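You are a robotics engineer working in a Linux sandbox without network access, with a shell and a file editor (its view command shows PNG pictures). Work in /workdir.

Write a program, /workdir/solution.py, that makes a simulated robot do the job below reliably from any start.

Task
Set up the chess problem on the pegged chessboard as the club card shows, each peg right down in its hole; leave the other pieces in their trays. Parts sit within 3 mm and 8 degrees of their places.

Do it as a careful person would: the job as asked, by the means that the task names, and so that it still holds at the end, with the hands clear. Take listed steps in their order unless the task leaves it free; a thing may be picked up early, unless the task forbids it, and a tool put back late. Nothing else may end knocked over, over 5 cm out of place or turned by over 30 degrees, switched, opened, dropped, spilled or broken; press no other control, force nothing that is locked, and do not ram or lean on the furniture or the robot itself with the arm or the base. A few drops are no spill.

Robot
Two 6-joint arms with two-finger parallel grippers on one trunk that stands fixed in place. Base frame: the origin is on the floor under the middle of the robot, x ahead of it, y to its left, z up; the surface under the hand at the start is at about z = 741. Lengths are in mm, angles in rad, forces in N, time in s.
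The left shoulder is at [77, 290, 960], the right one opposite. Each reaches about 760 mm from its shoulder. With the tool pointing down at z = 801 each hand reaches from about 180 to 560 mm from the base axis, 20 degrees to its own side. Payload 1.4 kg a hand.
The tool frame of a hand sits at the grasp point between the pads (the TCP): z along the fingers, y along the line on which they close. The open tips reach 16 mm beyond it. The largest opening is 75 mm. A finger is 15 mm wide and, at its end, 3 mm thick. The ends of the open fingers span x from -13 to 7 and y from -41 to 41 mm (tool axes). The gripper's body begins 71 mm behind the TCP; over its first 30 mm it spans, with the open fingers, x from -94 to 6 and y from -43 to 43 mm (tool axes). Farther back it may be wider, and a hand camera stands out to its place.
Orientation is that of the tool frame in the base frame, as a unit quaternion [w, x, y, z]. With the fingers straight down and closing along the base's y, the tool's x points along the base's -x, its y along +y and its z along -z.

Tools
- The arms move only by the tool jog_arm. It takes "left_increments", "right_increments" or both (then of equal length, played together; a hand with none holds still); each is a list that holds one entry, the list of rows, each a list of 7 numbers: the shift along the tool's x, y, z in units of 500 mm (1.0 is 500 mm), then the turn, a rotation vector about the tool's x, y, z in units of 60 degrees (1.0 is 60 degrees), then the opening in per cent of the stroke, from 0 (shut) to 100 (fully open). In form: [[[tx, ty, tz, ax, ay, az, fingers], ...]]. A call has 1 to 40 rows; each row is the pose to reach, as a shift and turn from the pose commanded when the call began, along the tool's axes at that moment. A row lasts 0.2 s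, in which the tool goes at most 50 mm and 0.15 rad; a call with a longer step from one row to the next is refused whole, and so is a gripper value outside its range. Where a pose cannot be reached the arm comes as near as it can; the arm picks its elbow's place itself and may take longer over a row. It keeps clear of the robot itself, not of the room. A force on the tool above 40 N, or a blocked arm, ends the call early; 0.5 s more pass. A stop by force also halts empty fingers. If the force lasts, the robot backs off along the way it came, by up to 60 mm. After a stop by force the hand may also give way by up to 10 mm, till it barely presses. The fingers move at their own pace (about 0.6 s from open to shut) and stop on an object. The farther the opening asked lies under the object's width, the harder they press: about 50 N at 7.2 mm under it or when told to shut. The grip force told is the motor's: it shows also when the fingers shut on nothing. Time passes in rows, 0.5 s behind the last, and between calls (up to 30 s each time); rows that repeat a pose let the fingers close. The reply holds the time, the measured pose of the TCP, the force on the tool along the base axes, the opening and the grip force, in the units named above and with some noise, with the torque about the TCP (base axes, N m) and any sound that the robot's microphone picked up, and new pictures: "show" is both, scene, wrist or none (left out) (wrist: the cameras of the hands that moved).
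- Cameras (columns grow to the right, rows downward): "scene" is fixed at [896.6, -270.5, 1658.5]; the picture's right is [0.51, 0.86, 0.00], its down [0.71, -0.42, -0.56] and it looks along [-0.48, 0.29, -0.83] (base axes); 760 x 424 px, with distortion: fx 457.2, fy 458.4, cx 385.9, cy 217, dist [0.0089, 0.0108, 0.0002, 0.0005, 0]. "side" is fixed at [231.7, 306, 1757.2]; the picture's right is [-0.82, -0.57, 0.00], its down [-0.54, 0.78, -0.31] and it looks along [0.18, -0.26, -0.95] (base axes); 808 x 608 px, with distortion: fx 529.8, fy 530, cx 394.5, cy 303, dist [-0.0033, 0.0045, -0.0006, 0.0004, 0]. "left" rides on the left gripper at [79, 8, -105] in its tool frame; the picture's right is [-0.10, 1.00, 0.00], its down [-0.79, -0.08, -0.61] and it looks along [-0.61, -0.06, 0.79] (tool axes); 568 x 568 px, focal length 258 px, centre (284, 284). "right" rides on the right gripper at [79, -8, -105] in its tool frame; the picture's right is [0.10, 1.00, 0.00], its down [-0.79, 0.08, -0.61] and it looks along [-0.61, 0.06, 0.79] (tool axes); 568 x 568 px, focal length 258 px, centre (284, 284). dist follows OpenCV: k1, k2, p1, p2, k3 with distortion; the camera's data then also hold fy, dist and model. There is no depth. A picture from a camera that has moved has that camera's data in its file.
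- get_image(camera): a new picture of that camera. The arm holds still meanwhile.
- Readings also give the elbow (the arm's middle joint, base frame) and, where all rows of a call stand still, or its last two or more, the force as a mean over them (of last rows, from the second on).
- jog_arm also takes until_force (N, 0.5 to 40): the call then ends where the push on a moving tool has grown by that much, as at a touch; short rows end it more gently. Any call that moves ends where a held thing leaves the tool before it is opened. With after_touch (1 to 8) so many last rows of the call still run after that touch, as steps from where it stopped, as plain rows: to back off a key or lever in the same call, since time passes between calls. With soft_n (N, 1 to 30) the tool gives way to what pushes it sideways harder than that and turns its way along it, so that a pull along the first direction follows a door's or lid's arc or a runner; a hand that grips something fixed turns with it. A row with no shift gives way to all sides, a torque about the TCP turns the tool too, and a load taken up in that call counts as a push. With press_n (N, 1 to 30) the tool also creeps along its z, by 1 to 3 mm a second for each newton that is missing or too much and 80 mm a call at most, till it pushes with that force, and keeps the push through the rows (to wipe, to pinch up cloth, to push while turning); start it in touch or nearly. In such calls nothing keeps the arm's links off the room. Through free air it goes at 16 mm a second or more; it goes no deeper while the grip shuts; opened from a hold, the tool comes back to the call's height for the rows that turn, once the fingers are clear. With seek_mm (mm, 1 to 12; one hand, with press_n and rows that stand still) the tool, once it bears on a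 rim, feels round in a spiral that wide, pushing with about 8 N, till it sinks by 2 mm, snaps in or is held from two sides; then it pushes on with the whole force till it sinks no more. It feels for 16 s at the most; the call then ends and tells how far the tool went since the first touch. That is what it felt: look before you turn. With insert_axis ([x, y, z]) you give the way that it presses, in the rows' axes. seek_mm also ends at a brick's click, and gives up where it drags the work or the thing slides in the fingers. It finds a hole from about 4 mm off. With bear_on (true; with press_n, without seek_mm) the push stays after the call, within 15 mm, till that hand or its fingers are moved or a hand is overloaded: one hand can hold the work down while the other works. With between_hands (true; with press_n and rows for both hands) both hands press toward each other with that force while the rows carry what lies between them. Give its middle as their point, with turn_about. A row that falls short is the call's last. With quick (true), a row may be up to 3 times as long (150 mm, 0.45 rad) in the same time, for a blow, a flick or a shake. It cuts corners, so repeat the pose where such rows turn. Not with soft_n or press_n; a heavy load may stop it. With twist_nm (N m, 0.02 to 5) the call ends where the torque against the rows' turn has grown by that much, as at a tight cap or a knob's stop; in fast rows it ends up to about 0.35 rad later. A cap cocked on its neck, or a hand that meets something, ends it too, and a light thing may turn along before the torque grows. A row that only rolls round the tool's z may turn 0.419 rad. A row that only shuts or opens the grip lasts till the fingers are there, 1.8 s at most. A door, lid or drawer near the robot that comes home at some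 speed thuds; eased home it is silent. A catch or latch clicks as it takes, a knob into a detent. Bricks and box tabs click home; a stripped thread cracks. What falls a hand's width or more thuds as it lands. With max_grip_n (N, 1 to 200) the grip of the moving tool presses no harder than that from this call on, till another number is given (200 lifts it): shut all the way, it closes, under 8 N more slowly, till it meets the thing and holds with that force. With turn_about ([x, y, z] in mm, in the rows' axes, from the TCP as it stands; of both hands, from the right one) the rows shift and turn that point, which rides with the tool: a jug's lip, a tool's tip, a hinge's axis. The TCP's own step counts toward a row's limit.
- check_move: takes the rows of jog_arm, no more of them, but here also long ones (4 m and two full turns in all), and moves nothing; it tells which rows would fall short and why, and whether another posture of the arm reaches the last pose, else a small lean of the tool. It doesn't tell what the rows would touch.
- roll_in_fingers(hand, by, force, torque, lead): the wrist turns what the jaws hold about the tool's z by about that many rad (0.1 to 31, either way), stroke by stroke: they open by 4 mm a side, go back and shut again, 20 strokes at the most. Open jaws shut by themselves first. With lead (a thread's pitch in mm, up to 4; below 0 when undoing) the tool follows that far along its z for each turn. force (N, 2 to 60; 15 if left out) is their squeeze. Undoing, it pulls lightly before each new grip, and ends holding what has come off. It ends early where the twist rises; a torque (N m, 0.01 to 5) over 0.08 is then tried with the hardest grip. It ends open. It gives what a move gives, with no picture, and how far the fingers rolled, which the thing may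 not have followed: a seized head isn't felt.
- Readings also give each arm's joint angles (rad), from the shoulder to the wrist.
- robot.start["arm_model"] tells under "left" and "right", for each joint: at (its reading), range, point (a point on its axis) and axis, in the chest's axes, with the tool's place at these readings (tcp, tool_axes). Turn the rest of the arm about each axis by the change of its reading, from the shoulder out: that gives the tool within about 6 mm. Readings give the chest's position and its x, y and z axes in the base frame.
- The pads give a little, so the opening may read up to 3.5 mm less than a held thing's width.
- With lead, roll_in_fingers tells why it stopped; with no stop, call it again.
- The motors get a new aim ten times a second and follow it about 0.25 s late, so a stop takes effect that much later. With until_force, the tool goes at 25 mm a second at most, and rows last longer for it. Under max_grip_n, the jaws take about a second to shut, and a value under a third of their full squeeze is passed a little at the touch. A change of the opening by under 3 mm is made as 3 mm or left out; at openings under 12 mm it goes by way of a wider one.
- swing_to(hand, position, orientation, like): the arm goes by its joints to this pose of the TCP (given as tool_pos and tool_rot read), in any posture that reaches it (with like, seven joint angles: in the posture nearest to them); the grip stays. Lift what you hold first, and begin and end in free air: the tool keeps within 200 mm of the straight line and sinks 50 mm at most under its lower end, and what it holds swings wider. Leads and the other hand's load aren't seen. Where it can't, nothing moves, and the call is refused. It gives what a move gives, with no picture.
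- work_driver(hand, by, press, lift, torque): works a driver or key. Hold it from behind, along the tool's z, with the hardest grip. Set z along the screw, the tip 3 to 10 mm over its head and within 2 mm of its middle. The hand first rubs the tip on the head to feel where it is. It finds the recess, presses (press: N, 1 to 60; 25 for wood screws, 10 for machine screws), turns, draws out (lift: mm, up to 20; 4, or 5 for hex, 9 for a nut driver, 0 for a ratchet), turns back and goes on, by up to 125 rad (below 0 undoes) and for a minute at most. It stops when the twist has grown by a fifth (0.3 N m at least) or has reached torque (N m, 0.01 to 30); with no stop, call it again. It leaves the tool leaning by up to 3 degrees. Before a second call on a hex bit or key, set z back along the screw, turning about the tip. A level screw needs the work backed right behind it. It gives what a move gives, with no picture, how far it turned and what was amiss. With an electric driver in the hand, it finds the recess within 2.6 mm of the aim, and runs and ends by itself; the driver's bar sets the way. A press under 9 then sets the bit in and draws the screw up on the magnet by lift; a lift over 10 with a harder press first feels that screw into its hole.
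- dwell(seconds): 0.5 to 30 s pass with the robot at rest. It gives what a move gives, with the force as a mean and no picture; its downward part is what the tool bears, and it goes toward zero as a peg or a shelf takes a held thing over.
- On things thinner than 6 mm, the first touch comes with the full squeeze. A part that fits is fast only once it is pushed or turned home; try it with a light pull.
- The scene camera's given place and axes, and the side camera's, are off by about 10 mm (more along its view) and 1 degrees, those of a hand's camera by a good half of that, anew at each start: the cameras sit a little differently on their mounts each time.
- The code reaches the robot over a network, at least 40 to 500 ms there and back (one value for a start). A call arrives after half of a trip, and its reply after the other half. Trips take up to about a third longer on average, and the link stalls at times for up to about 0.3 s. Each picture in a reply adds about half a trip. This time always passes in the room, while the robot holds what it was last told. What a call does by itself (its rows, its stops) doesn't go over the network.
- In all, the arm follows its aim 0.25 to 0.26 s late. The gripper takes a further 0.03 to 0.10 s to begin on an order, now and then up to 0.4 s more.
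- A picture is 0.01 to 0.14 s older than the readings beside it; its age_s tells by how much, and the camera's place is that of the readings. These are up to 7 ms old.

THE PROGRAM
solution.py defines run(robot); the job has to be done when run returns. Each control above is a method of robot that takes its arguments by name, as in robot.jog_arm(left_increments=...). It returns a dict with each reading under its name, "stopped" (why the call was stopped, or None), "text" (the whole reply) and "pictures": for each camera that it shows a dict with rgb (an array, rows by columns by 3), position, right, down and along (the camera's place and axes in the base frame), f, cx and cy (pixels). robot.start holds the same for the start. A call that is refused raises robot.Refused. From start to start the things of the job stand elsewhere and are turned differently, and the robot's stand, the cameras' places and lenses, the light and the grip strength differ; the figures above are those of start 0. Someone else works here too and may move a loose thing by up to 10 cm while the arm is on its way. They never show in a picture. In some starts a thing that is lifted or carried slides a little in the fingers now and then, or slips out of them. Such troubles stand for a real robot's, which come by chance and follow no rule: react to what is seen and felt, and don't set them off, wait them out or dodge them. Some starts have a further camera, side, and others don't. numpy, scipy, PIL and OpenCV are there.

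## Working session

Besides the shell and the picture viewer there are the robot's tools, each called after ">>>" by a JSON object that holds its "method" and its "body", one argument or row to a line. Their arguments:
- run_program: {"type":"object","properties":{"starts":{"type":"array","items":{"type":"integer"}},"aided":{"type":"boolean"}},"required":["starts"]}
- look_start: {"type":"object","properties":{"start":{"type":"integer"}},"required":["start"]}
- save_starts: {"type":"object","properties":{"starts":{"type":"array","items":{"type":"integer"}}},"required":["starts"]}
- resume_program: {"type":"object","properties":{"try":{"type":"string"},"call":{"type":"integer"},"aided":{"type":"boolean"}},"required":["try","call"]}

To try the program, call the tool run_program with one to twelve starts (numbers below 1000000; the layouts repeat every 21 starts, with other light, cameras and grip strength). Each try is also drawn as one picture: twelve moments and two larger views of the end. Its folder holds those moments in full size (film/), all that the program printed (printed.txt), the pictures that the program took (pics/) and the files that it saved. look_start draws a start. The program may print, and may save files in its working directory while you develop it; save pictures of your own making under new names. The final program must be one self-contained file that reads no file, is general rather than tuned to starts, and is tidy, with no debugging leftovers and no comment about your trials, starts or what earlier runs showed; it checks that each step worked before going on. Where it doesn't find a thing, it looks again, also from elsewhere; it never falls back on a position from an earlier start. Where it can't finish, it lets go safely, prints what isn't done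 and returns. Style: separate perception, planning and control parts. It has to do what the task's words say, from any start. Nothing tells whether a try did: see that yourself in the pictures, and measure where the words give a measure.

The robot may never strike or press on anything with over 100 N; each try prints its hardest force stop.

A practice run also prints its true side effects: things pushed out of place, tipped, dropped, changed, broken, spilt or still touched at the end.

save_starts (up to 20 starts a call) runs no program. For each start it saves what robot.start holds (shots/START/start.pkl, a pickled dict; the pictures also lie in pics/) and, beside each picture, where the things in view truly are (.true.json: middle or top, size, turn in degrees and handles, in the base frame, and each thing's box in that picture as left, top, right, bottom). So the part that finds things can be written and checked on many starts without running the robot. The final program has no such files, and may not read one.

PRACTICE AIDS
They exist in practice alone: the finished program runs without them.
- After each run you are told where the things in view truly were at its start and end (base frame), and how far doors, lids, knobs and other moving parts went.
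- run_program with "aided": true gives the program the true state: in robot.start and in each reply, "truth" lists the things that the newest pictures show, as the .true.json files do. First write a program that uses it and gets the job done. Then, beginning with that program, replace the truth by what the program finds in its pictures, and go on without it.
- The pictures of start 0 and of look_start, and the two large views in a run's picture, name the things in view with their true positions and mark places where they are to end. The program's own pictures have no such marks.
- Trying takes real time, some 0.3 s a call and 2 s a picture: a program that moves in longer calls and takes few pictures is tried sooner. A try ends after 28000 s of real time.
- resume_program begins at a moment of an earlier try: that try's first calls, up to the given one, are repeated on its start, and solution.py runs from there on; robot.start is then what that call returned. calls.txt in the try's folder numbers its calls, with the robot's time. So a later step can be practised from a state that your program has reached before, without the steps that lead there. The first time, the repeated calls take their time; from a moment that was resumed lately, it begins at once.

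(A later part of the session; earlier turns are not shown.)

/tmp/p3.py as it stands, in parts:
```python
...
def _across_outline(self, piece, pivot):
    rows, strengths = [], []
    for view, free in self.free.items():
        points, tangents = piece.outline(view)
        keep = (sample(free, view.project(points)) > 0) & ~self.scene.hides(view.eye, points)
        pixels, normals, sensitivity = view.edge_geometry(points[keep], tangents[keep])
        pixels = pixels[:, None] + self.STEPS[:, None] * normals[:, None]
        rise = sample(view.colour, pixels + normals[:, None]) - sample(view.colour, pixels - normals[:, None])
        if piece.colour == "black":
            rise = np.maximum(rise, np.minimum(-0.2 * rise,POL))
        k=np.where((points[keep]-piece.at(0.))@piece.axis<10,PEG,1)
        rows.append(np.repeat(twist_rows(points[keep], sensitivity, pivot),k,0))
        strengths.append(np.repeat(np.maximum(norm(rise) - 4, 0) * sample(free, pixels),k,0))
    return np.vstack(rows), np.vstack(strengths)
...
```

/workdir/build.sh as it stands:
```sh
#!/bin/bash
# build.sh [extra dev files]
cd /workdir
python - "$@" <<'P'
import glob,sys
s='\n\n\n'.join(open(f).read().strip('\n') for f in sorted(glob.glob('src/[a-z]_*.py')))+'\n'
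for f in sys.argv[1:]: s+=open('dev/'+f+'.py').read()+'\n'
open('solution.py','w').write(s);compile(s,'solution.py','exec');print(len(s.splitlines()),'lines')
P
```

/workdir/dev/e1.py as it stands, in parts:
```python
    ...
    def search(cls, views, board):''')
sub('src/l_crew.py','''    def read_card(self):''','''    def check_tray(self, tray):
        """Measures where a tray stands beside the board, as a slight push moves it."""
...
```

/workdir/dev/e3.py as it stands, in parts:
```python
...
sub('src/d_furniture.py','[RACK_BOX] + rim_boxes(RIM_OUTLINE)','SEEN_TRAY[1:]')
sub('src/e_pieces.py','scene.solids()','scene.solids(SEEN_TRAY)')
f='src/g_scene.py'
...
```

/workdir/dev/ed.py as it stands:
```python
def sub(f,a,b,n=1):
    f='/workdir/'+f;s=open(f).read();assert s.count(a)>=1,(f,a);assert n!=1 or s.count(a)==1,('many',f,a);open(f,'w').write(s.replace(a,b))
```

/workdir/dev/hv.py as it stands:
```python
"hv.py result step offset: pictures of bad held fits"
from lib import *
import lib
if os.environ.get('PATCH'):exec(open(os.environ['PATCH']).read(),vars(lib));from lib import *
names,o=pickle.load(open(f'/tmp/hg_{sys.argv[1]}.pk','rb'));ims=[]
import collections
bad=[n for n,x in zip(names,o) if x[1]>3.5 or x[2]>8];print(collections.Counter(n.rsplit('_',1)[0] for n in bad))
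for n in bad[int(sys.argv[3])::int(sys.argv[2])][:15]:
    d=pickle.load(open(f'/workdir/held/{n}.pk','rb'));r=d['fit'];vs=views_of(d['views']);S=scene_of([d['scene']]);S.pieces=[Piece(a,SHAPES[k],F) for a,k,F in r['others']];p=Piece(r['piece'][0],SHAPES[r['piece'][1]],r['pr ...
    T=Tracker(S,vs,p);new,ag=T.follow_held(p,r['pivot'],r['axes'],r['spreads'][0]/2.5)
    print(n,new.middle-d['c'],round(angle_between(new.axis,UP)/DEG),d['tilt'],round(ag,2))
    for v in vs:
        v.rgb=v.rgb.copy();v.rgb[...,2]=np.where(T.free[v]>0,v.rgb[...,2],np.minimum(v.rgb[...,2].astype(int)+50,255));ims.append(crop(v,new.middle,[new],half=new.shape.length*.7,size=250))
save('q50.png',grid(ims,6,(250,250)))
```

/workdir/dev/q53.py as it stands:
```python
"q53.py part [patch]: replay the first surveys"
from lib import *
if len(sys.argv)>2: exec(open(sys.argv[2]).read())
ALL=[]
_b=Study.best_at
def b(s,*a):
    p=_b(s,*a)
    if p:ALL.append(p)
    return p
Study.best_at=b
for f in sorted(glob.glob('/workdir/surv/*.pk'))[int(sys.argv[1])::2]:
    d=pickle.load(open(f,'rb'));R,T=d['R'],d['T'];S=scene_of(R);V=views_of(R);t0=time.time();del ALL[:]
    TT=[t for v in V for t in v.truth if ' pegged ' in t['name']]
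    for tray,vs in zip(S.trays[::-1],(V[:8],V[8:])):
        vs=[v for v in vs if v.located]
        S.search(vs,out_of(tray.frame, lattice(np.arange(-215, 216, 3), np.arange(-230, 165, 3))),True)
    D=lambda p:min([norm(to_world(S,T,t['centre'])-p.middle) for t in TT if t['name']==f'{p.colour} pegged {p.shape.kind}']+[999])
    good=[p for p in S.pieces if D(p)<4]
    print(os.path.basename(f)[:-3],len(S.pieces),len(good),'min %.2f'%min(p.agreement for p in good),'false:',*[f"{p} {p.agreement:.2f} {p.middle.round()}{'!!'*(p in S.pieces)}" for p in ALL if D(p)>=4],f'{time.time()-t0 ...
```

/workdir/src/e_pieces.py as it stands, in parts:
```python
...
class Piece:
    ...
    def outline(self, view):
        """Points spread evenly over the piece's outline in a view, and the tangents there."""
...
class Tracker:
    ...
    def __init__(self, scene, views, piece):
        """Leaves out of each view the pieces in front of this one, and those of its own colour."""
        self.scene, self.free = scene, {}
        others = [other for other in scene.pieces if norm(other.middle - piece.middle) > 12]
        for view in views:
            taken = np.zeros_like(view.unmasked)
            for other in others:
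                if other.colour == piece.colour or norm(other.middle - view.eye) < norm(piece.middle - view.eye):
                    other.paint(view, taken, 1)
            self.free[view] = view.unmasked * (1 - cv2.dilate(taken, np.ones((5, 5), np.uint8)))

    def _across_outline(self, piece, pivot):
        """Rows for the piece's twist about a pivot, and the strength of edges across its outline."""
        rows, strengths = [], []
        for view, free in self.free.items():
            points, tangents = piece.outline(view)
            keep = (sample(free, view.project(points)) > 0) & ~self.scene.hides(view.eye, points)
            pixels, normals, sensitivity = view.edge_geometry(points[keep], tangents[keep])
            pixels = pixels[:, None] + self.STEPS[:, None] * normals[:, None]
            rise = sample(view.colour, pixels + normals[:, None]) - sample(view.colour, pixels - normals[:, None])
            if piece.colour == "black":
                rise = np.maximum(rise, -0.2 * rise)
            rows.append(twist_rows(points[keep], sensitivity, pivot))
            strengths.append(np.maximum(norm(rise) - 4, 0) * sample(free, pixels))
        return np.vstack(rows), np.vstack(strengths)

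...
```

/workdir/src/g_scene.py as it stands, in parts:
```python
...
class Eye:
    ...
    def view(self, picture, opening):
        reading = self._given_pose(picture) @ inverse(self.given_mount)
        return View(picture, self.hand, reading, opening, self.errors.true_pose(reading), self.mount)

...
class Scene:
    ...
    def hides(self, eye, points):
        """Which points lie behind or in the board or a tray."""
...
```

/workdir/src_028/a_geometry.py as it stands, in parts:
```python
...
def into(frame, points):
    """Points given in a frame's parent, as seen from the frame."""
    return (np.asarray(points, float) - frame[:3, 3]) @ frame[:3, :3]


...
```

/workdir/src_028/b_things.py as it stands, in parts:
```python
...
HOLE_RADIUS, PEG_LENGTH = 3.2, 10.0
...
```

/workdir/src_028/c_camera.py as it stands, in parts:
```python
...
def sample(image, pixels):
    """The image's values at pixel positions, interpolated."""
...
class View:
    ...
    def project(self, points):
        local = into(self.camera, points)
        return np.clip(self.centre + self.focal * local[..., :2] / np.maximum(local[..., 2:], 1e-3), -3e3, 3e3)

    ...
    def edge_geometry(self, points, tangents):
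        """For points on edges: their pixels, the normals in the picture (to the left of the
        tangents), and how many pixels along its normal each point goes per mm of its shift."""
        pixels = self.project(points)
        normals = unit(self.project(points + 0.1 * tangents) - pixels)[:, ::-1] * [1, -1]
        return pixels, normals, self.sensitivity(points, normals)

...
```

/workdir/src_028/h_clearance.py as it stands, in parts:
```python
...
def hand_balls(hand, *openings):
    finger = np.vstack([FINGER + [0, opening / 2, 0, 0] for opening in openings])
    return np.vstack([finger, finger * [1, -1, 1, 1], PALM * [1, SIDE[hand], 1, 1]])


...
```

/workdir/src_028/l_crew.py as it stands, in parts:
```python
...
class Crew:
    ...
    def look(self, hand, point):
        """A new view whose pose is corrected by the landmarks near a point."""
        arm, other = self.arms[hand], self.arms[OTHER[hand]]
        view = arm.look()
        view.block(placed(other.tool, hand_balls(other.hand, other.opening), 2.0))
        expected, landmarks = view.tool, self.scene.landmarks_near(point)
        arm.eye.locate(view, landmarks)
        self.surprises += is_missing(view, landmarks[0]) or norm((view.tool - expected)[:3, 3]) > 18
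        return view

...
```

```bash
cd /workdir/dev; export OMP_NUM_THREADS=1 OPENBLAS_NUM_THREADS=1; python - <<'E'
from ed import sub
sub('src/e_pieces.py','''        """Rows for the piece's twist about a pivot, and the strength of edges across its outline."""
''','''        """Rows for the piece's twist about a pivot, and the strength of edges across its outline.
        The peg counts twice."""
''')
sub('src/e_pieces.py','''            keep = (sample(free, view.project(points)) > 0) & ~self.scene.hides(view.eye, points)
            pixels, normals, sensitivity = view.edge_geometry(points[keep], tangents[keep])
            pixels = pixels[:, None]''','''            in_sight = (sample(free, view.project(points)) > 0) & ~self.scene.hides(view.eye, points)
            keep = np.repeat(np.arange(len(points)), in_sight * (1 + (into(piece.frame, points)[:, 2] < PEG_LENGTH)))
            pixels, normals, sensitivity = view.edge_geometry(points[keep], tangents[keep])
            pixels = pixels[:, None]''')
sub('src/e_pieces.py','rise = np.maximum(rise, -0.2 * rise)','rise = np.maximum(rise, 0)')
sub('src/e_pieces.py','(1 - cv2.dilate(taken, np.ones((5, 5), np.uint8)))','(1 - cv2.dilate(taken, np.ones((3, 3), np.uint8)))')
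sub('src/l_crew.py','hand_balls(other.hand, other.opening), 2.0))','hand_balls(other.hand, other.opening), 0.8))')
E
MARG=0.8 DIL=3 POL=0 PATCH=/tmp/p3.py python hv.py tightpol0 2 0
```

```text
Counter({'028_start103': 6, '023_start5': 4, '026_start26': 4, '023_start16': 3, '028_start107': 3, '023_start14': 2, '026_start13': 1, '028_start101': 1, '028_start102': 1, '028_start109': 1, '028_start110': 1})
023_start14_472 [-0.31  0.08  3.51] 3 3 0.65
023_start16_906 [-0.62  0.34  2.84] 16 3 0.61
023_start16_925 [-0.37 -1.07  0.38] 14 25 0.66
023_start5_369 [ 3.72  6.91 -0.32] 12 1 0.63
023_start5_402 [-3.16 -4.73 -7.95] 5 6 0.63
026_start26_300 [6.1  8.64 6.82] 9 0 0.62
026_start26_783 [-1.06  3.7  -3.76] 8 21 0.74
028_start101_604 [ 0.14 -0.8   2.61] 15 0 0.65
028_start103_609 [-0.77  0.48  0.06] 16 7 0.73
028_start103_619 [-1.11  0.56 -0.97] 19 7 0.66
028_start103_658 [-2.13  3.67  0.21] 18 17 0.63
028_start107_602 [ 0.57 -0.17  2.87] 15 0 0.65
028_start107_618 [ 1.28 -0.38  1.89] 15 1 0.66
028_start110_356 [1.13 1.22 3.19] 2 1 0.68
```

View /workdir/v/q50.png

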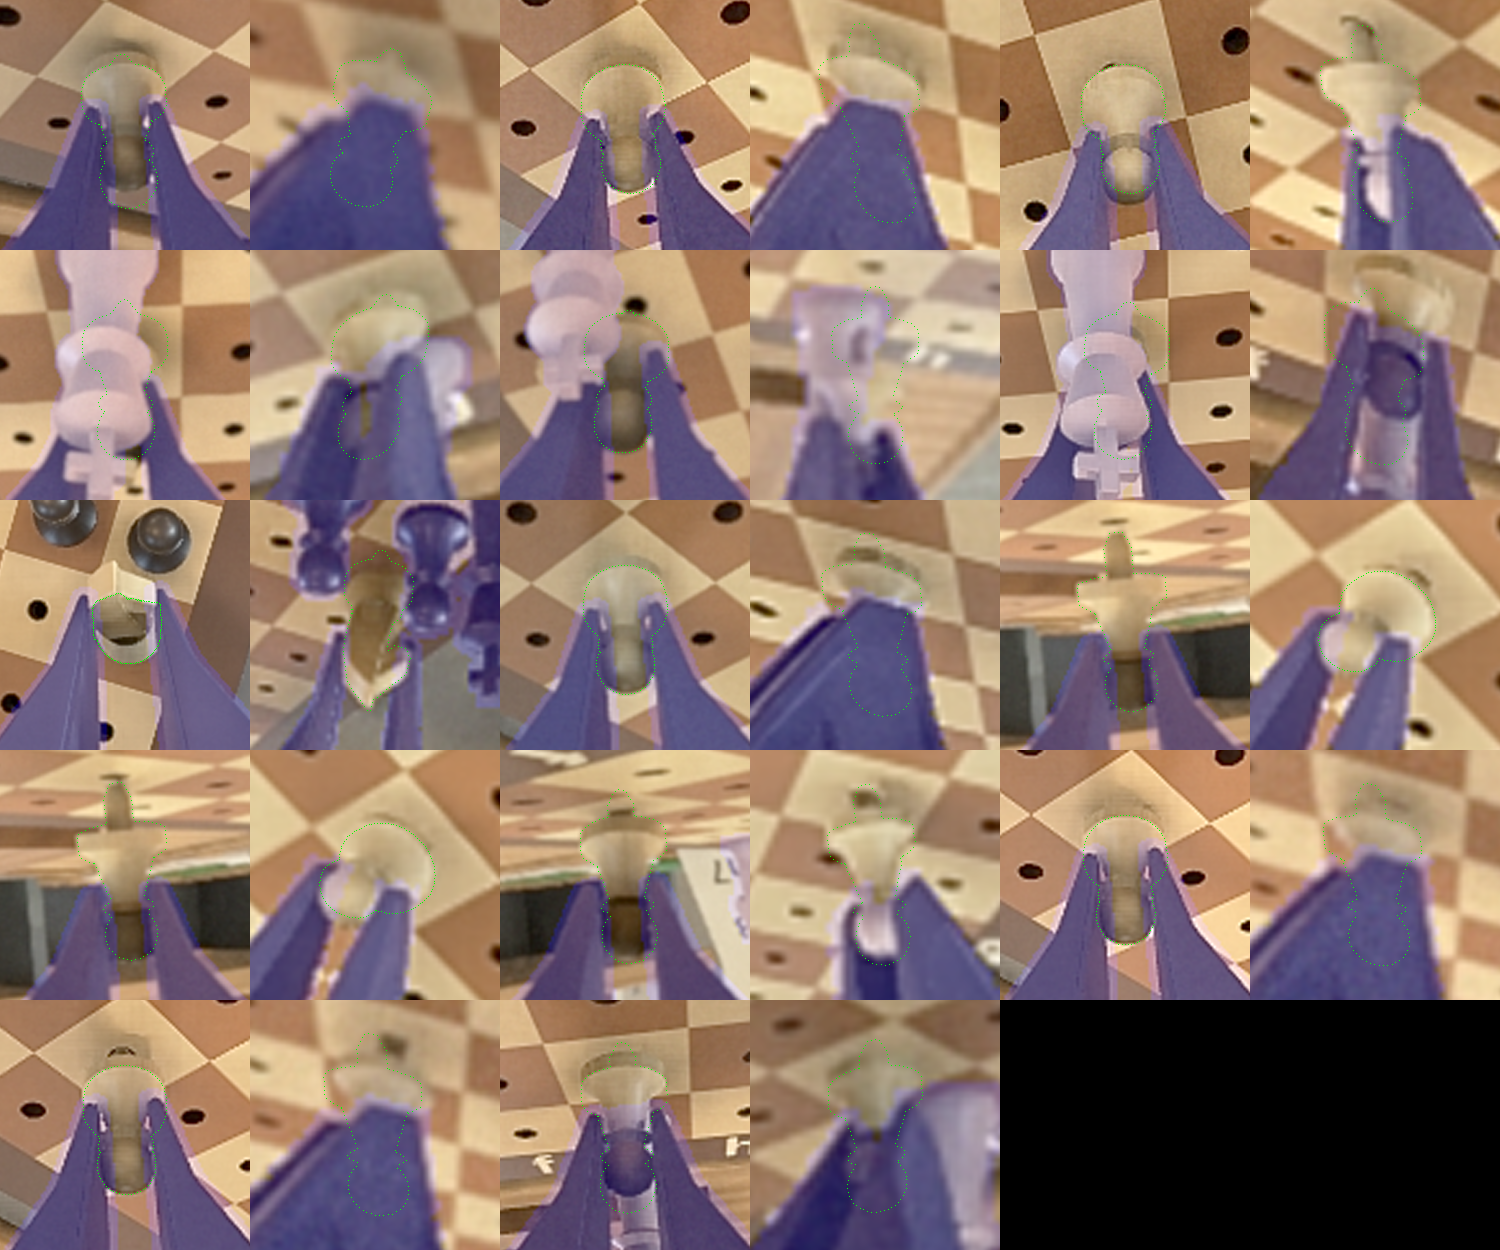

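```bash
cd /workdir; ./build.sh hook trace; cd dev; export OMP_NUM_THREADS=1 OPENBLAS_NUM_THREADS=1; (python q53.py 0 > /tmp/b0 & python q53.py 1 > /tmp/b1; wait); cat /tmp/b0 /tmp/b1 | sort | cut -c1-150
```

```text
3086 lines
026_start13 12 12 min 0.69 false: 22s
026_start16 12 12 min 0.63 false: white knight 0.52 [724. 604. 757.] white knight 0.52 [727. 602. 752.] 42s
026_start21 12 12 min 0.71 false: 41s
026_start26 12 12 min 0.67 false: 44s
026_start31 12 12 min 0.66 false: 36s
026_start38 12 12 min 0.67 false: 22s
026_start39 12 12 min 0.70 false: 43s
026_start40 12 12 min 0.72 false: 42s
026_start6 12 12 min 0.70 false: 41s
028_start100 12 12 min 0.68 false: 39s
028_start101 12 12 min 0.68 false: 21s
028_start102 12 12 min 0.57 false: 64s
028_start103 12 12 min 0.55 false: 43s
028_start104 12 12 min 0.64 false: 43s
028_start105 12 12 min 0.66 false: 40s
028_start106 12 12 min 0.68 false: 57s
028_start107 12 12 min 0.67 false: 45s
028_start108 12 12 min 0.68 false: white knight 0.53 [702. 580. 750.] white knight 0.53 [696. 596. 754.] white knight 0.53 [706. 607. 748.] 44s
028_start109 12 12 min 0.71 false: 23s
028_start110 12 12 min 0.68 false: 43s
028_start29 12 12 min 0.61 false: 33s
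```

>>> {"method": "run_program", "body": {
  "starts": [111,112,114,115,116,117,118,119,120,123,124,131],
  "aided": true
}}

```text
start 111: the program ran to its end; ended at 1243 s after 621 calls; force stops 0; side effects: none; picture: runs/029_start111/film.png
truly, at the start (base frame, mm): pegged chessboard middle [539.0, 88.0, 742.0], turned -90.0 degrees; white pegged king middle [510.0, 412.0, 773.0], turned -94.0 degrees; white pegged pawn middle [475.0, 499.0, 756.0], turned 62.0 degrees; white pegged knight middle [533.0, 306.0, 744.0], turned 95.0 degrees; white pegged queen middle [667.0, 303.0, 745.0], turned 121.0 degrees; black pegged pawn middle [410.0, -125.0, 756.0], turned 178.0 degrees; black pegged rook middle [437.0, -339.0, 745.0], turned 74.0 degrees; black pegged king middle [613.0, -230.0, 745.0], turned -3.0 degrees; black pegged pawn middle [525.0, -349.0, 756.0], turned -43.0 degrees; black pegged queen middle [465.0, -226.0, 768.0], turned -94.0 degrees; black chessmen tray middle [530.0, -231.0, 740.0], turned -94.0 degrees; white pegged rook middle [515.0, 472.0, 761.0], turned -94.0 degrees; black pegged knight middle [530.0, -291.0, 763.0], turned -94.0 degrees; white pegged bishop middle [585.0, 467.0, 765.0], turned -94.0 degrees; white chessmen tray middle [575.0, 407.0, 740.0], turned -94.0 degrees
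truly, at the end (base frame, mm): pegged chessboard middle [539.0, 88.0, 742.0], turned -90.0 degrees; white pegged king middle [435.0, 12.0, 778.0], turned -141.0 degrees; white pegged pawn middle [465.0, 13.0, 763.0], turned 2.0 degrees; white pegged knight middle [585.0, -17.0, 768.0], turned 73.0 degrees; white pegged queen middle [554.0, 103.0, 773.0], turned 124.0 degrees; black pegged pawn middle [615.0, -16.0, 763.0], turned 172.0 degrees; black pegged rook middle [644.0, 73.0, 766.0], turned 84.0 degrees; black pegged king middle [645.0, -16.0, 778.0], turned 121.0 degrees; black pegged pawn middle [615.0, 13.0, 763.0], turned -53.0 degrees; black pegged queen middle [465.0, -226.0, 768.0], turned -94.0 degrees; black pegged knight middle [530.0, -291.0, 763.0], turned -94.0 degrees; sandwich press switch middle [406.0, -632.0, 919.0], turned to -7.0 degrees (shut -7.0, open 7.0); black chessmen tray middle [530.0, -231.0, 740.0], turned -94.0 degrees; white pegged rook middle [515.0, 472.0, 761.0], turned -94.0 degrees; white chessmen tray middle [575.0, 407.0, 740.0], turned -94.0 degrees; white pegged bishop middle [585.0, 467.0, 765.0], turned -94.0 degrees
truly, parts that move: sandwich press switch turns from -7 (shut) to 7 (open) degrees: -7 at the start, -7 to -7 on the way, -7 at the end
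Looking again, as things round the white queen aren't where they were.
The problem is set up.
stock h8: H h7: H e8: T H g7: H h6: Tp H d5: T ! T H g2: H g1: H inspect cpu 323

start 112: the program ran to its end; ended at 1234 s after 650 calls; force stops 0; side effects: none; picture: runs/029_start112/film.png
truly, at the start (base frame, mm): pegged chessboard middle [572.0, 12.0, 746.0], turned -84.0 degrees; white pegged king middle [422.0, 384.0, 749.0], turned -127.0 degrees; white pegged pawn middle [428.0, 297.0, 749.0], turned 104.0 degrees; white pegged knight middle [519.0, 218.0, 752.0], turned -164.0 degrees; white pegged queen middle [630.0, 328.0, 749.0], turned -88.0 degrees; black pegged pawn middle [469.0, -231.0, 760.0], turned -69.0 degrees; black pegged rook middle [477.0, -418.0, 752.0], turned -102.0 degrees; black pegged king middle [691.0, -198.0, 749.0], turned -122.0 degrees; black pegged pawn middle [548.0, -421.0, 760.0], turned 69.0 degrees; sandwich press switch middle [538.0, -714.0, 923.0], turned to -7.0 degrees (shut -7.0, open 7.0); white pegged rook middle [486.0, 394.0, 765.0], turned -86.0 degrees; white chessmen tray middle [555.0, 339.0, 744.0], turned -86.0 degrees; black pegged queen middle [538.0, -304.0, 772.0], turned -86.0 degrees; white pegged bishop middle [555.0, 399.0, 769.0], turned -86.0 degrees; black pegged knight middle [612.0, -359.0, 767.0], turned -86.0 degrees
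truly, at the end (base frame, mm): pegged chessboard middle [572.0, 12.0, 746.0], turned -84.0 degrees; white pegged king middle [476.0, -74.0, 782.0], turned 25.0 degrees; white pegged pawn middle [505.0, -70.0, 767.0], turned -160.0 degrees; white pegged knight middle [628.0, -87.0, 772.0], turned 127.0 degrees; white pegged queen middle [585.0, 29.0, 778.0], turned -142.0 degrees; black pegged pawn middle [658.0, -83.0, 767.0], turned -50.0 degrees; black pegged rook middle [678.0, 9.0, 771.0], turned 73.0 degrees; black pegged king middle [687.0, -80.0, 782.0], turned 112.0 degrees; black pegged pawn middle [655.0, -54.0, 767.0], turned 109.0 degrees; white pegged rook middle [486.0, 394.0, 765.0], turned -86.0 degrees; white pegged bishop middle [555.0, 399.0, 769.0], turned -86.0 degrees; black pegged queen middle [538.0, -304.0, 772.0], turned -86.0 degrees; white chessmen tray middle [555.0, 339.0, 744.0], turned -86.0 degrees; black chessmen tray middle [602.0, -299.0, 744.0], turned -86.0 degrees; black pegged knight middle [612.0, -359.0, 767.0], turned -86.0 degrees
truly, parts that move: sandwich press switch turns from -7 (shut) to 7 (open) degrees: -7 at the start, -7 to -7 on the way, -7 at the end; black player clock key slides from 0 (shut) to 3 (open) mm: -0 at the start, -0 to -0 on the way, -0 at the end
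The problem is set up.
stock h8: T H h7: H e8: T H g7: H h6: T H d5: T H g2: T H g1: H miss inspect cpu 366

start 114: the program ran to its end; ended at 1248 s after 648 calls; force stops 0; side effects: none; picture: runs/029_start114/film.png
truly, at the start (base frame, mm): pegged chessboard middle [565.0, 155.0, 758.0], turned -86.0 degrees; white pegged king middle [467.0, 460.0, 789.0], turned -86.0 degrees; white pegged pawn middle [407.0, 381.0, 761.0], turned -132.0 degrees; white pegged knight middle [548.0, 602.0, 763.0], turned 4.0 degrees; white pegged queen middle [478.0, 354.0, 761.0], turned -75.0 degrees; black pegged pawn middle [451.0, -88.0, 772.0], turned -47.0 degrees; black pegged rook middle [445.0, -300.0, 762.0], turned -9.0 degrees; black pegged king middle [648.0, -150.0, 761.0], turned 134.0 degrees; black pegged pawn middle [619.0, -100.0, 772.0], turned -26.0 degrees; black pegged queen middle [510.0, -194.0, 784.0], turned -86.0 degrees; white chessmen tray middle [531.0, 464.0, 756.0], turned -86.0 degrees; white pegged rook middle [463.0, 520.0, 777.0], turned -86.0 degrees; black pegged knight middle [584.0, -249.0, 779.0], turned -86.0 degrees; black chessmen tray middle [575.0, -190.0, 756.0], turned -86.0 degrees; white pegged bishop middle [532.0, 524.0, 781.0], turned -86.0 degrees; cookery book middle [197.0, -641.0, 614.0], turned -176.0 degrees
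truly, at the end (base frame, mm): pegged chessboard middle [565.0, 155.0, 758.0], turned -86.0 degrees; white pegged king middle [465.0, 73.0, 794.0], turned -140.0 degrees; white pegged pawn middle [495.0, 75.0, 779.0], turned 131.0 degrees; white pegged knight middle [616.0, 53.0, 784.0], turned -61.0 degrees; white pegged queen middle [579.0, 171.0, 790.0], turned 14.0 degrees; black pegged pawn middle [644.0, 85.0, 779.0], turned -8.0 degrees; black pegged rook middle [670.0, 147.0, 783.0], turned 114.0 degrees; black pegged king middle [677.0, 57.0, 794.0], turned 114.0 degrees; black pegged pawn middle [647.0, 56.0, 779.0], turned 33.0 degrees; white pegged rook middle [463.0, 520.0, 777.0], turned -86.0 degrees; white chessmen tray middle [531.0, 464.0, 756.0], turned -86.0 degrees; black pegged queen middle [510.0, -195.0, 784.0], turned -86.0 degrees; white pegged bishop middle [532.0, 524.0, 781.0], turned -86.0 degrees; sandwich press switch middle [507.0, -604.0, 935.0], turned to -7.0 degrees (shut -7.0, open 7.0); black pegged knight middle [584.0, -250.0, 779.0], turned -86.0 degrees; black chessmen tray middle [575.0, -191.0, 756.0], turned -86.0 degrees
truly, parts that move: sandwich press switch turns from -7 (shut) to 7 (open) degrees: -7 at the start, -7 to -7 on the way, -7 at the end
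The problem is set up.
stock h8: T H h7: H e8: Tp H g7: H h6: Tp H d5: T H g2: T H g1: H inspect cpu 332

start 115: the program ran to its end; ended at 1104 s after 621 calls; force stops 0; side effects: none; picture: runs/029_start115/film.png
truly, at the start (base frame, mm): pegged chessboard middle [565.0, 89.0, 745.0], turned -84.0 degrees; white pegged king middle [482.0, 389.0, 776.0], turned -85.0 degrees; white pegged pawn middle [436.0, 440.0, 759.0], turned 148.0 degrees; white pegged knight middle [615.0, 326.0, 747.0], turned 39.0 degrees; white pegged queen middle [557.0, 335.0, 771.0], turned -85.0 degrees; black pegged pawn middle [509.0, -136.0, 759.0], turned 110.0 degrees; black pegged rook middle [487.0, -195.0, 748.0], turned 12.0 degrees; black pegged king middle [653.0, -241.0, 748.0], turned 1.0 degrees; black pegged pawn middle [642.0, -351.0, 759.0], turned -28.0 degrees; sandwich press switch middle [549.0, -659.0, 922.0], turned to -7.0 degrees (shut -7.0, open 7.0); white pegged rook middle [476.0, 448.0, 764.0], turned -85.0 degrees; white chessmen tray middle [547.0, 395.0, 743.0], turned -85.0 degrees; black pegged queen middle [541.0, -249.0, 771.0], turned -85.0 degrees; white pegged bishop middle [546.0, 455.0, 768.0], turned -85.0 degrees; black pegged knight middle [617.0, -302.0, 766.0], turned -85.0 degrees; black chessmen tray middle [606.0, -243.0, 743.0], turned -85.0 degrees
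truly, at the end (base frame, mm): pegged chessboard middle [565.0, 89.0, 745.0], turned -84.0 degrees; white pegged king middle [468.0, 4.0, 781.0], turned -131.0 degrees; white pegged pawn middle [498.0, 7.0, 766.0], turned 92.0 degrees; white pegged knight middle [620.0, -11.0, 771.0], turned 120.0 degrees; white pegged queen middle [579.0, 105.0, 776.0], turned -123.0 degrees; black pegged pawn middle [650.0, -8.0, 766.0], turned 109.0 degrees; black pegged rook middle [671.0, 84.0, 769.0], turned 116.0 degrees; black pegged king middle [680.0, -5.0, 781.0], turned 87.0 degrees; black pegged pawn middle [647.0, 22.0, 766.0], turned -13.0 degrees; white pegged rook middle [477.0, 448.0, 764.0], turned -85.0 degrees; black pegged queen middle [541.0, -249.0, 771.0], turned -85.0 degrees; white chessmen tray middle [547.0, 395.0, 743.0], turned -85.0 degrees; white pegged bishop middle [546.0, 455.0, 768.0], turned -85.0 degrees; black pegged knight middle [617.0, -302.0, 766.0], turned -85.0 degrees; black chessmen tray middle [606.0, -243.0, 743.0], turned -85.0 degrees; sandwich press switch middle [549.0, -659.0, 922.0], turned to -7.0 degrees (shut -7.0, open 7.0)
truly, parts that move: sandwich press switch turns from -7 (shut) to 7 (open) degrees: -7 at the start, -7 to -7 on the way, -7 at the end
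The problem is set up.
stock h8: T H h7: H e8: T H g7: H h6: T H d5: H g2: H g1: H inspect cpu 370

start 116: the program ran to its end; ended at 1040 s after 566 calls; force stops 0; side effects: none; picture: runs/029_start116/film.png
truly, at the start (base frame, mm): pegged chessboard middle [541.0, 151.0, 747.0], turned -94.0 degrees; white pegged king middle [396.0, 526.0, 752.0], turned -60.0 degrees; white pegged pawn middle [402.0, 480.0, 760.0], turned 80.0 degrees; white pegged knight middle [638.0, 421.0, 748.0], turned 157.0 degrees; white pegged queen middle [538.0, 410.0, 773.0], turned -87.0 degrees; black pegged pawn middle [436.0, -98.0, 760.0], turned -127.0 degrees; black pegged rook middle [490.0, -281.0, 750.0], turned -160.0 degrees; black pegged king middle [551.0, -32.0, 750.0], turned -114.0 degrees; black pegged pawn middle [557.0, -282.0, 760.0], turned 158.0 degrees; black pegged queen middle [504.0, -174.0, 773.0], turned -87.0 degrees; black pegged knight middle [577.0, -229.0, 767.0], turned -87.0 degrees; white pegged rook middle [461.0, 525.0, 766.0], turned -87.0 degrees; white chessmen tray middle [530.0, 469.0, 744.0], turned -87.0 degrees; cookery book middle [218.0, -621.0, 597.0], turned -177.0 degrees; cookery book middle [189.0, -619.0, 602.0], turned -177.0 degrees; black chessmen tray middle [569.0, -170.0, 744.0], turned -87.0 degrees
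truly, at the end (base frame, mm): pegged chessboard middle [541.0, 151.0, 747.0], turned -94.0 degrees; white pegged king middle [431.0, 83.0, 782.0], turned 93.0 degrees; white pegged pawn middle [461.0, 82.0, 767.0], turned 15.0 degrees; white pegged knight middle [578.0, 44.0, 772.0], turned 109.0 degrees; white pegged queen middle [557.0, 166.0, 778.0], turned -122.0 degrees; black pegged pawn middle [608.0, 41.0, 767.0], turned -98.0 degrees; black pegged rook middle [644.0, 130.0, 771.0], turned -20.0 degrees; black pegged king middle [639.0, 40.0, 782.0], turned -49.0 degrees; black pegged pawn middle [610.0, 71.0, 767.0], turned 165.0 degrees; white pegged rook middle [461.0, 525.0, 766.0], turned -87.0 degrees; black pegged queen middle [504.0, -174.0, 773.0], turned -87.0 degrees; white chessmen tray middle [530.0, 469.0, 744.0], turned -87.0 degrees; sandwich press switch middle [499.0, -584.0, 923.0], turned to -7.0 degrees (shut -7.0, open 7.0); white pegged bishop middle [531.0, 529.0, 769.0], turned -87.0 degrees; black pegged knight middle [577.0, -229.0, 767.0], turned -87.0 degrees; empty can middle [22.0, -564.0, 953.0], turned -177.0 degrees
truly, parts that move: sandwich press switch turns from -7 (shut) to 7 (open) degrees: -7 at the start, -7 to -7 on the way, -7 at the end
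The problem is set up.
stock h8: T H h7: H e8: T H g7: H h6: T H d5: H g2: H g1: H inspect cpu 315

start 117: the program ran to its end; ended at 1504 s after 746 calls; force stops 0; side effects: none; picture: runs/029_start117/film.png
truly, at the start (base frame, mm): pegged chessboard middle [561.0, 154.0, 745.0], turned -79.0 degrees; white pegged king middle [441.0, 609.0, 748.0], turned -165.0 degrees; white pegged pawn middle [407.0, 480.0, 747.0], turned 96.0 degrees; white pegged knight middle [612.0, 417.0, 746.0], turned -133.0 degrees; white pegged queen middle [605.0, 506.0, 747.0], turned 101.0 degrees; black pegged pawn middle [488.0, -65.0, 758.0], turned -5.0 degrees; black pegged rook middle [554.0, -284.0, 751.0], turned 176.0 degrees; black pegged king middle [701.0, -191.0, 747.0], turned 148.0 degrees; black pegged pawn middle [586.0, -335.0, 742.0], turned 28.0 degrees; sandwich press switch middle [566.0, -572.0, 921.0], turned to -7.0 degrees (shut -7.0, open 7.0); white pegged rook middle [465.0, 532.0, 764.0], turned -83.0 degrees; white pegged bishop middle [534.0, 541.0, 767.0], turned -83.0 degrees; black pegged queen middle [547.0, -163.0, 771.0], turned -83.0 degrees; white chessmen tray middle [536.0, 480.0, 742.0], turned -83.0 degrees; cookery book middle [259.0, -625.0, 600.0], turned -173.0 degrees; cookery book middle [288.0, -626.0, 595.0], turned -173.0 degrees
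truly, at the end (base frame, mm): pegged chessboard middle [561.0, 154.0, 745.0], turned -79.0 degrees; white pegged king middle [473.0, 60.0, 780.0], turned 14.0 degrees; white pegged pawn middle [501.0, 66.0, 765.0], turned -122.0 degrees; white pegged knight middle [625.0, 60.0, 770.0], turned 55.0 degrees; white pegged queen middle [573.0, 172.0, 776.0], turned -21.0 degrees; black pegged pawn middle [655.0, 66.0, 765.0], turned -2.0 degrees; black pegged rook middle [667.0, 160.0, 769.0], turned -144.0 degrees; black pegged king middle [685.0, 72.0, 780.0], turned 57.0 degrees; black pegged pawn middle [649.0, 95.0, 765.0], turned 8.0 degrees; white pegged rook middle [465.0, 532.0, 764.0], turned -83.0 degrees; white chessmen tray middle [536.0, 480.0, 742.0], turned -83.0 degrees; white pegged bishop middle [534.0, 541.0, 767.0], turned -83.0 degrees; black pegged queen middle [547.0, -163.0, 771.0], turned -83.0 degrees; sandwich press switch middle [566.0, -572.0, 921.0], turned to -7.0 degrees (shut -7.0, open 7.0); black pegged knight middle [624.0, -214.0, 765.0], turned -83.0 degrees; black chessmen tray middle [612.0, -155.0, 742.0], turned -83.0 degrees
truly, parts that move: sandwich press switch turns from -7 (shut) to 7 (open) degrees: -7 at the start, -7 to -7 on the way, -7 at the end
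Looking again, as things round the black pawn aren't where they were.
The problem is set up.
stock h8: T H h7: H ! H e8: T H g7: Tp H h6: T H d5: T H g2: T H g1: T H inspect cpu 483

start 118: the program ran to its end; ended at 1204 s after 661 calls; force stops 0; side effects: none; picture: runs/029_start118/film.png
truly, at the start (base frame, mm): pegged chessboard middle [563.0, -57.0, 756.0], turned -102.0 degrees; white pegged king middle [465.0, 182.0, 758.0], turned -133.0 degrees; white pegged pawn middle [471.0, 270.0, 758.0], turned 70.0 degrees; white pegged knight middle [558.0, 140.0, 757.0], turned -72.0 degrees; white pegged queen middle [694.0, 179.0, 759.0], turned -25.0 degrees; black pegged pawn middle [447.0, -500.0, 769.0], turned -23.0 degrees; black pegged rook middle [409.0, -477.0, 761.0], turned -74.0 degrees; black pegged king middle [630.0, -448.0, 758.0], turned 21.0 degrees; black pegged pawn middle [539.0, -507.0, 769.0], turned 137.0 degrees; black pegged queen middle [486.0, -385.0, 782.0], turned -94.0 degrees; white pegged rook middle [538.0, 313.0, 775.0], turned -94.0 degrees; black chessmen tray middle [551.0, -390.0, 753.0], turned -94.0 degrees; black player clock key middle [171.0, 701.0, 791.0], slid to -0.0 (shut 0.0, open 3.0); black pegged knight middle [552.0, -450.0, 776.0], turned -94.0 degrees; white pegged bishop middle [608.0, 308.0, 778.0], turned -94.0 degrees; chess clock middle [116.0, 705.0, 757.0], turned 176.0 degrees
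truly, at the end (base frame, mm): pegged chessboard middle [563.0, -57.0, 756.0], turned -102.0 degrees; white pegged king middle [444.0, -108.0, 791.0], turned 24.0 degrees; white pegged pawn middle [474.0, -115.0, 776.0], turned -65.0 degrees; white pegged knight middle [584.0, -170.0, 781.0], turned 109.0 degrees; white pegged queen middle [581.0, -46.0, 787.0], turned -8.0 degrees; black pegged pawn middle [620.0, -147.0, 776.0], turned 48.0 degrees; black pegged rook middle [663.0, -94.0, 780.0], turned 99.0 degrees; black pegged king middle [643.0, -182.0, 791.0], turned 103.0 degrees; black pegged pawn middle [614.0, -176.0, 776.0], turned 156.0 degrees; black pegged queen middle [486.0, -385.0, 782.0], turned -94.0 degrees; white pegged rook middle [538.0, 313.0, 775.0], turned -94.0 degrees; black chessmen tray middle [551.0, -390.0, 753.0], turned -94.0 degrees; white pegged bishop middle [608.0, 308.0, 778.0], turned -94.0 degrees; black pegged knight middle [552.0, -450.0, 776.0], turned -94.0 degrees; white chessmen tray middle [599.0, 248.0, 753.0], turned -94.0 degrees; black player clock key middle [171.0, 701.0, 791.0], slid to -0.0 (shut 0.0, open 3.0)
truly, parts that move: black player clock key slides from 0 (shut) to 3 (open) mm: -0 at the start, -0 to -0 on the way, -0 at the end; sandwich press switch turns from -7 (shut) to 7 (open) degrees: -7 at the start, -7 to -7 on the way, -7 at the end
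Looking again, as the left arm stopped short (stopped in row 7 (left hand): the held thing left the tool; the commanded pose is now the measured one).
The problem is set up.
stock e8: H h8: T H h7: H g7: H h6: Tp ! H d5: T H g2: T H miss g1: T H inspect cpu 378

start 119: the program ran to its end; ended at 1053 s after 567 calls; force stops 0; side effects: none; picture: runs/029_start119/film.png
truly, at the start (base frame, mm): pegged chessboard middle [559.0, 35.0, 755.0], turned -86.0 degrees; white pegged king middle [454.0, 357.0, 786.0], turned -85.0 degrees; white pegged pawn middle [404.0, 351.0, 769.0], turned 172.0 degrees; white pegged knight middle [602.0, 344.0, 757.0], turned 154.0 degrees; white pegged queen middle [606.0, 420.0, 758.0], turned 113.0 degrees; black pegged pawn middle [503.0, -221.0, 771.0], turned -85.0 degrees; black pegged rook middle [513.0, -340.0, 774.0], turned -85.0 degrees; black pegged king middle [556.0, -412.0, 759.0], turned -109.0 degrees; black pegged pawn middle [519.0, -401.0, 769.0], turned 7.0 degrees; empty can middle [35.0, -681.0, 962.0], turned -175.0 degrees; sandwich press switch middle [512.0, -690.0, 932.0], turned to -7.0 degrees (shut -7.0, open 7.0); black pegged queen middle [508.0, -280.0, 781.0], turned -85.0 degrees; white pegged rook middle [449.0, 417.0, 774.0], turned -85.0 degrees; empty can middle [-50.0, -688.0, 962.0], turned -175.0 degrees; black pegged knight middle [583.0, -334.0, 776.0], turned -85.0 degrees; white chessmen tray middle [519.0, 363.0, 753.0], turned -85.0 degrees
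truly, at the end (base frame, mm): pegged chessboard middle [559.0, 35.0, 755.0], turned -86.0 degrees; white pegged king middle [460.0, -48.0, 791.0], turned -138.0 degrees; white pegged pawn middle [489.0, -45.0, 776.0], turned 125.0 degrees; white pegged knight middle [611.0, -67.0, 781.0], turned 118.0 degrees; white pegged queen middle [573.0, 50.0, 786.0], turned 37.0 degrees; black pegged pawn middle [641.0, -65.0, 776.0], turned -71.0 degrees; black pegged rook middle [665.0, 27.0, 779.0], turned -53.0 degrees; black pegged king middle [671.0, -62.0, 791.0], turned -124.0 degrees; black pegged pawn middle [639.0, -35.0, 776.0], turned 35.0 degrees; white pegged rook middle [449.0, 417.0, 774.0], turned -85.0 degrees; white pegged bishop middle [519.0, 423.0, 778.0], turned -85.0 degrees; white chessmen tray middle [519.0, 363.0, 753.0], turned -85.0 degrees; black pegged queen middle [508.0, -280.0, 781.0], turned -85.0 degrees; black pegged knight middle [583.0, -334.0, 776.0], turned -85.0 degrees; black chessmen tray middle [573.0, -275.0, 753.0], turned -85.0 degrees; sandwich press switch middle [512.0, -690.0, 932.0], turned to -7.0 degrees (shut -7.0, open 7.0)
truly, parts that move: sandwich press switch turns from -7 (shut) to 7 (open) degrees: -7 at the start, -7 to -7 on the way, -7 at the end
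The problem is set up.
stock h8: T H h7: H e8: H g7: H h6: T H d5: T H g2: H miss g1: H inspect cpu 273

start 120: the program ran to its end; ended at 1383 s after 647 calls; force stops 0; side effects: none; picture: runs/029_start120/film.png
truly, at the start (base frame, mm): pegged chessboard middle [541.0, 74.0, 753.0], turned -92.0 degrees; white pegged king middle [393.0, 416.0, 759.0], turned 72.0 degrees; white pegged pawn middle [391.0, 336.0, 755.0], turned 75.0 degrees; white pegged knight middle [573.0, 472.0, 755.0], turned -119.0 degrees; white pegged queen middle [475.0, 272.0, 758.0], turned -11.0 degrees; black pegged pawn middle [459.0, -135.0, 767.0], turned -141.0 degrees; black pegged rook middle [451.0, -344.0, 756.0], turned 90.0 degrees; black pegged king middle [532.0, -382.0, 756.0], turned 6.0 degrees; black pegged pawn middle [547.0, -129.0, 758.0], turned -173.0 degrees; sandwich press switch middle [498.0, -656.0, 930.0], turned to -7.0 degrees (shut -7.0, open 7.0); white pegged rook middle [448.0, 452.0, 772.0], turned -86.0 degrees; white chessmen tray middle [517.0, 397.0, 751.0], turned -86.0 degrees; black pegged queen middle [498.0, -246.0, 779.0], turned -86.0 degrees; white pegged bishop middle [518.0, 457.0, 776.0], turned -86.0 degrees; black pegged knight middle [573.0, -301.0, 774.0], turned -86.0 degrees; empty can middle [-64.0, -648.0, 960.0], turned -176.0 degrees
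truly, at the end (base frame, mm): pegged chessboard middle [541.0, 74.0, 753.0], turned -92.0 degrees; white pegged king middle [434.0, 3.0, 789.0], turned 28.0 degrees; white pegged pawn middle [464.0, 1.0, 774.0], turned -71.0 degrees; white pegged knight middle [583.0, -33.0, 779.0], turned 66.0 degrees; white pegged queen middle [557.0, 88.0, 784.0], turned -6.0 degrees; black pegged pawn middle [612.0, -34.0, 774.0], turned -165.0 degrees; black pegged rook middle [646.0, 55.0, 777.0], turned 107.0 degrees; black pegged king middle [643.0, -35.0, 789.0], turned 91.0 degrees; black pegged pawn middle [613.0, -4.0, 774.0], turned 167.0 degrees; white pegged rook middle [448.0, 452.0, 772.0], turned -86.0 degrees; black pegged queen middle [499.0, -246.0, 779.0], turned -86.0 degrees; white chessmen tray middle [517.0, 397.0, 751.0], turned -86.0 degrees; black pegged knight middle [573.0, -301.0, 774.0], turned -86.0 degrees; white pegged bishop middle [518.0, 457.0, 776.0], turned -86.0 degrees; black chessmen tray middle [563.0, -241.0, 751.0], turned -86.0 degrees; empty can middle [21.0, -642.0, 960.0], turned -176.0 degrees
truly, parts that move: sandwich press switch turns from -7 (shut) to 7 (open) degrees: -7 at the start, -7 to -7 on the way, -7 at the end
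The problem is set up.
stock h8: T H e8: T H h7: H g7: H h6: T H d5: H g2: T H g1: H inspect cpu 349

start 123: the program ran to its end; ended at 1464 s after 689 calls; force stops 0; side effects: none; picture: runs/029_start123/film.png
truly, at the start (base frame, mm): pegged chessboard middle [577.0, 71.0, 750.0], turned -99.0 degrees; white pegged king middle [536.0, 382.0, 781.0], turned -93.0 degrees; white pegged pawn middle [467.0, 316.0, 753.0], turned 38.0 degrees; white pegged knight middle [663.0, 410.0, 752.0], turned 94.0 degrees; white pegged queen middle [565.0, 266.0, 753.0], turned -77.0 degrees; black pegged pawn middle [437.0, -361.0, 764.0], turned -88.0 degrees; black pegged rook middle [497.0, -317.0, 769.0], turned -93.0 degrees; black pegged king middle [531.0, -126.0, 756.0], turned -52.0 degrees; black pegged pawn middle [582.0, -371.0, 764.0], turned 38.0 degrees; black pegged queen middle [500.0, -257.0, 776.0], turned -93.0 degrees; white pegged rook middle [540.0, 442.0, 769.0], turned -93.0 degrees; black chessmen tray middle [565.0, -260.0, 748.0], turned -93.0 degrees; black pegged knight middle [567.0, -321.0, 771.0], turned -93.0 degrees; white pegged bishop middle [610.0, 438.0, 773.0], turned -93.0 degrees; white chessmen tray middle [601.0, 379.0, 748.0], turned -93.0 degrees; black player clock key middle [166.0, 824.0, 785.0], slid to -0.0 (shut 0.0, open 3.0)
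truly, at the end (base frame, mm): pegged chessboard middle [577.0, 71.0, 750.0], turned -99.0 degrees; white pegged king middle [462.0, 14.0, 786.0], turned -138.0 degrees; white pegged pawn middle [491.0, 9.0, 771.0], turned -70.0 degrees; white pegged knight middle [605.0, -39.0, 776.0], turned 69.0 degrees; white pegged queen middle [594.0, 84.0, 781.0], turned 4.0 degrees; black pegged pawn middle [639.0, -14.0, 771.0], turned -52.0 degrees; black pegged rook middle [678.0, 41.0, 774.0], turned -174.0 degrees; black pegged king middle [665.0, -49.0, 786.0], turned 101.0 degrees; black pegged pawn middle [635.0, -44.0, 771.0], turned 79.0 degrees; black pegged queen middle [500.0, -257.0, 776.0], turned -93.0 degrees; white pegged rook middle [540.0, 442.0, 769.0], turned -93.0 degrees; black pegged knight middle [567.0, -321.0, 771.0], turned -93.0 degrees; black chessmen tray middle [565.0, -260.0, 748.0], turned -93.0 degrees; white chessmen tray middle [601.0, 379.0, 748.0], turned -93.0 degrees; sandwich press switch middle [448.0, -663.0, 927.0], turned to -7.0 degrees (shut -7.0, open 7.0); white pegged bishop middle [610.0, 438.0, 773.0], turned -93.0 degrees
truly, parts that move: black player clock key slides from 0 (shut) to 3 (open) mm: -0 at the start, -0 to -0 on the way, -0 at the end; sandwich press switch turns from -7 (shut) to 7 (open) degrees: -7 at the start, -7 to -7 on the way, -7 at the end
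Looking again, as the black rook can't be set in as it is held.
Looking again, as the black rook can't be set in as it is held.
The problem is set up.
stock e8: H ! H ! T H h8: T H h7: H g7: H h6: T H d5: T H g2: T H g1: H inspect cpu 412

start 124: the program ran to its end; ended at 1551 s after 658 calls; force stops 0; side effects: none; picture: runs/029_start124/film.png
truly, at the start (base frame, mm): pegged chessboard middle [585.0, 133.0, 757.0], turned -94.0 degrees; white pegged king middle [468.0, 423.0, 760.0], turned -34.0 degrees; white pegged pawn middle [457.0, 475.0, 759.0], turned 106.0 degrees; white pegged knight middle [669.0, 493.0, 759.0], turned -19.0 degrees; white pegged queen middle [558.0, 341.0, 760.0], turned -73.0 degrees; black pegged pawn middle [494.0, -74.0, 771.0], turned -89.0 degrees; black pegged rook middle [426.0, -311.0, 764.0], turned -4.0 degrees; black pegged king middle [547.0, -292.0, 760.0], turned -102.0 degrees; black pegged pawn middle [535.0, -23.0, 754.0], turned 178.0 degrees; black pegged queen middle [498.0, -189.0, 783.0], turned -92.0 degrees; black chessmen tray middle [563.0, -191.0, 755.0], turned -92.0 degrees; black pegged knight middle [565.0, -251.0, 778.0], turned -92.0 degrees; white pegged rook middle [524.0, 511.0, 776.0], turned -92.0 degrees; white chessmen tray middle [587.0, 448.0, 755.0], turned -92.0 degrees; white pegged bishop middle [594.0, 508.0, 780.0], turned -92.0 degrees; black player clock key middle [143.0, 885.0, 792.0], slid to -0.0 (shut 0.0, open 3.0)
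truly, at the end (base frame, mm): pegged chessboard middle [585.0, 133.0, 757.0], turned -94.0 degrees; white pegged king middle [476.0, 65.0, 793.0], turned 42.0 degrees; white pegged pawn middle [505.0, 63.0, 778.0], turned 151.0 degrees; white pegged knight middle [623.0, 25.0, 783.0], turned 74.0 degrees; white pegged queen middle [602.0, 147.0, 788.0], turned 102.0 degrees; black pegged pawn middle [653.0, 24.0, 778.0], turned -66.0 degrees; black pegged rook middle [689.0, 112.0, 781.0], turned 101.0 degrees; black pegged king middle [684.0, 22.0, 793.0], turned 71.0 degrees; black pegged pawn middle [655.0, 54.0, 778.0], turned 104.0 degrees; sandwich press switch middle [452.0, -596.0, 934.0], turned to -7.0 degrees (shut -7.0, open 7.0); black pegged queen middle [498.0, -189.0, 783.0], turned -92.0 degrees; black pegged knight middle [565.0, -251.0, 778.0], turned -92.0 degrees; white pegged rook middle [524.0, 511.0, 776.0], turned -92.0 degrees; black chessmen tray middle [563.0, -191.0, 755.0], turned -92.0 degrees; white chessmen tray middle [587.0, 448.0, 755.0], turned -92.0 degrees; empty can middle [-21.0, -529.0, 964.0], turned 178.0 degrees
truly, parts that move: black player clock key slides from 0 (shut) to 3 (open) mm: -0 at the start, -0 to -0 on the way, -0 at the end; sandwich press switch turns from -7 (shut) to 7 (open) degrees: -7 at the start, -7 to -7 on the way, -7 at the end
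The problem is set up.
stock h8: Tp H e8: T H h7: H g7: Tp H h6: T H d5: T H g2: T H g1: H inspect cpu 429

start 131: the program ran to its end; ended at 1183 s after 631 calls; force stops 0; side effects: none; picture: runs/029_start131/film.png
truly, at the start (base frame, mm): pegged chessboard middle [567.0, 154.0, 754.0], turned 173.0 degrees; white pegged king middle [456.0, 514.0, 759.0], turned 118.0 degrees; white pegged pawn middle [487.0, 460.0, 767.0], turned 69.0 degrees; white pegged knight middle [638.0, 532.0, 762.0], turned -112.0 degrees; white pegged queen middle [668.0, 445.0, 757.0], turned 170.0 degrees; black pegged pawn middle [442.0, -250.0, 767.0], turned 124.0 degrees; black pegged rook middle [468.0, -99.0, 757.0], turned 177.0 degrees; black pegged king middle [632.0, -170.0, 756.0], turned -38.0 degrees; black pegged pawn middle [562.0, -282.0, 767.0], turned 91.0 degrees; empty can middle [-8.0, -514.0, 960.0], turned 178.0 degrees; white pegged rook middle [531.0, 530.0, 773.0], turned -92.0 degrees; black pegged queen middle [508.0, -170.0, 780.0], turned -92.0 degrees; black pegged knight middle [576.0, -232.0, 774.0], turned -92.0 degrees; sandwich press plate middle [571.0, -695.0, 996.0], turned to -0.0 degrees (shut 0.0, open 100.0); sandwich press middle [571.0, -718.0, 936.0], turned 178.0 degrees; cookery book middle [183.0, -589.0, 604.0], turned 178.0 degrees
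truly, at the end (base frame, mm): pegged chessboard middle [567.0, 154.0, 754.0], turned 173.0 degrees; white pegged king middle [505.0, 267.0, 789.0], turned -56.0 degrees; white pegged pawn middle [501.0, 237.0, 774.0], turned 141.0 degrees; white pegged knight middle [457.0, 121.0, 779.0], turned -12.0 degrees; white pegged queen middle [580.0, 137.0, 785.0], turned 65.0 degrees; black pegged pawn middle [484.0, 88.0, 774.0], turned 144.0 degrees; black pegged rook middle [540.0, 51.0, 778.0], turned 102.0 degrees; black pegged king middle [450.0, 62.0, 789.0], turned 17.0 degrees; black pegged pawn middle [453.0, 92.0, 774.0], turned 101.0 degrees; sandwich press switch middle [465.0, -578.0, 930.0], turned to -7.0 degrees (shut -7.0, open 7.0); black pegged queen middle [508.0, -170.0, 780.0], turned -92.0 degrees; black pegged knight middle [576.0, -232.0, 774.0], turned -92.0 degrees; empty can middle [-8.0, -514.0, 960.0], turned 178.0 degrees; white pegged rook middle [531.0, 530.0, 773.0], turned -92.0 degrees; black chessmen tray middle [573.0, -172.0, 751.0], turned -92.0 degrees; white chessmen tray middle [594.0, 468.0, 751.0], turned -92.0 degrees
truly, parts that move: sandwich press plate turns from 0 (shut) to 100 (open) degrees: -0 at the start, -0 to -0 on the way, -0 at the end; sandwich press switch turns from -7 (shut) to 7 (open) degrees: -7 at the start, -7 to -7 on the way, -7 at the end
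Looking again, as the right arm stopped short (stopped in row 3 (right hand): the held thing left the tool; the commanded pose is now the measured one).
The problem is set up.
stock d5: T H e8: T H g1: H g2: H g7: H h7: H h6: H h8: T ! T H inspect cpu 313
```

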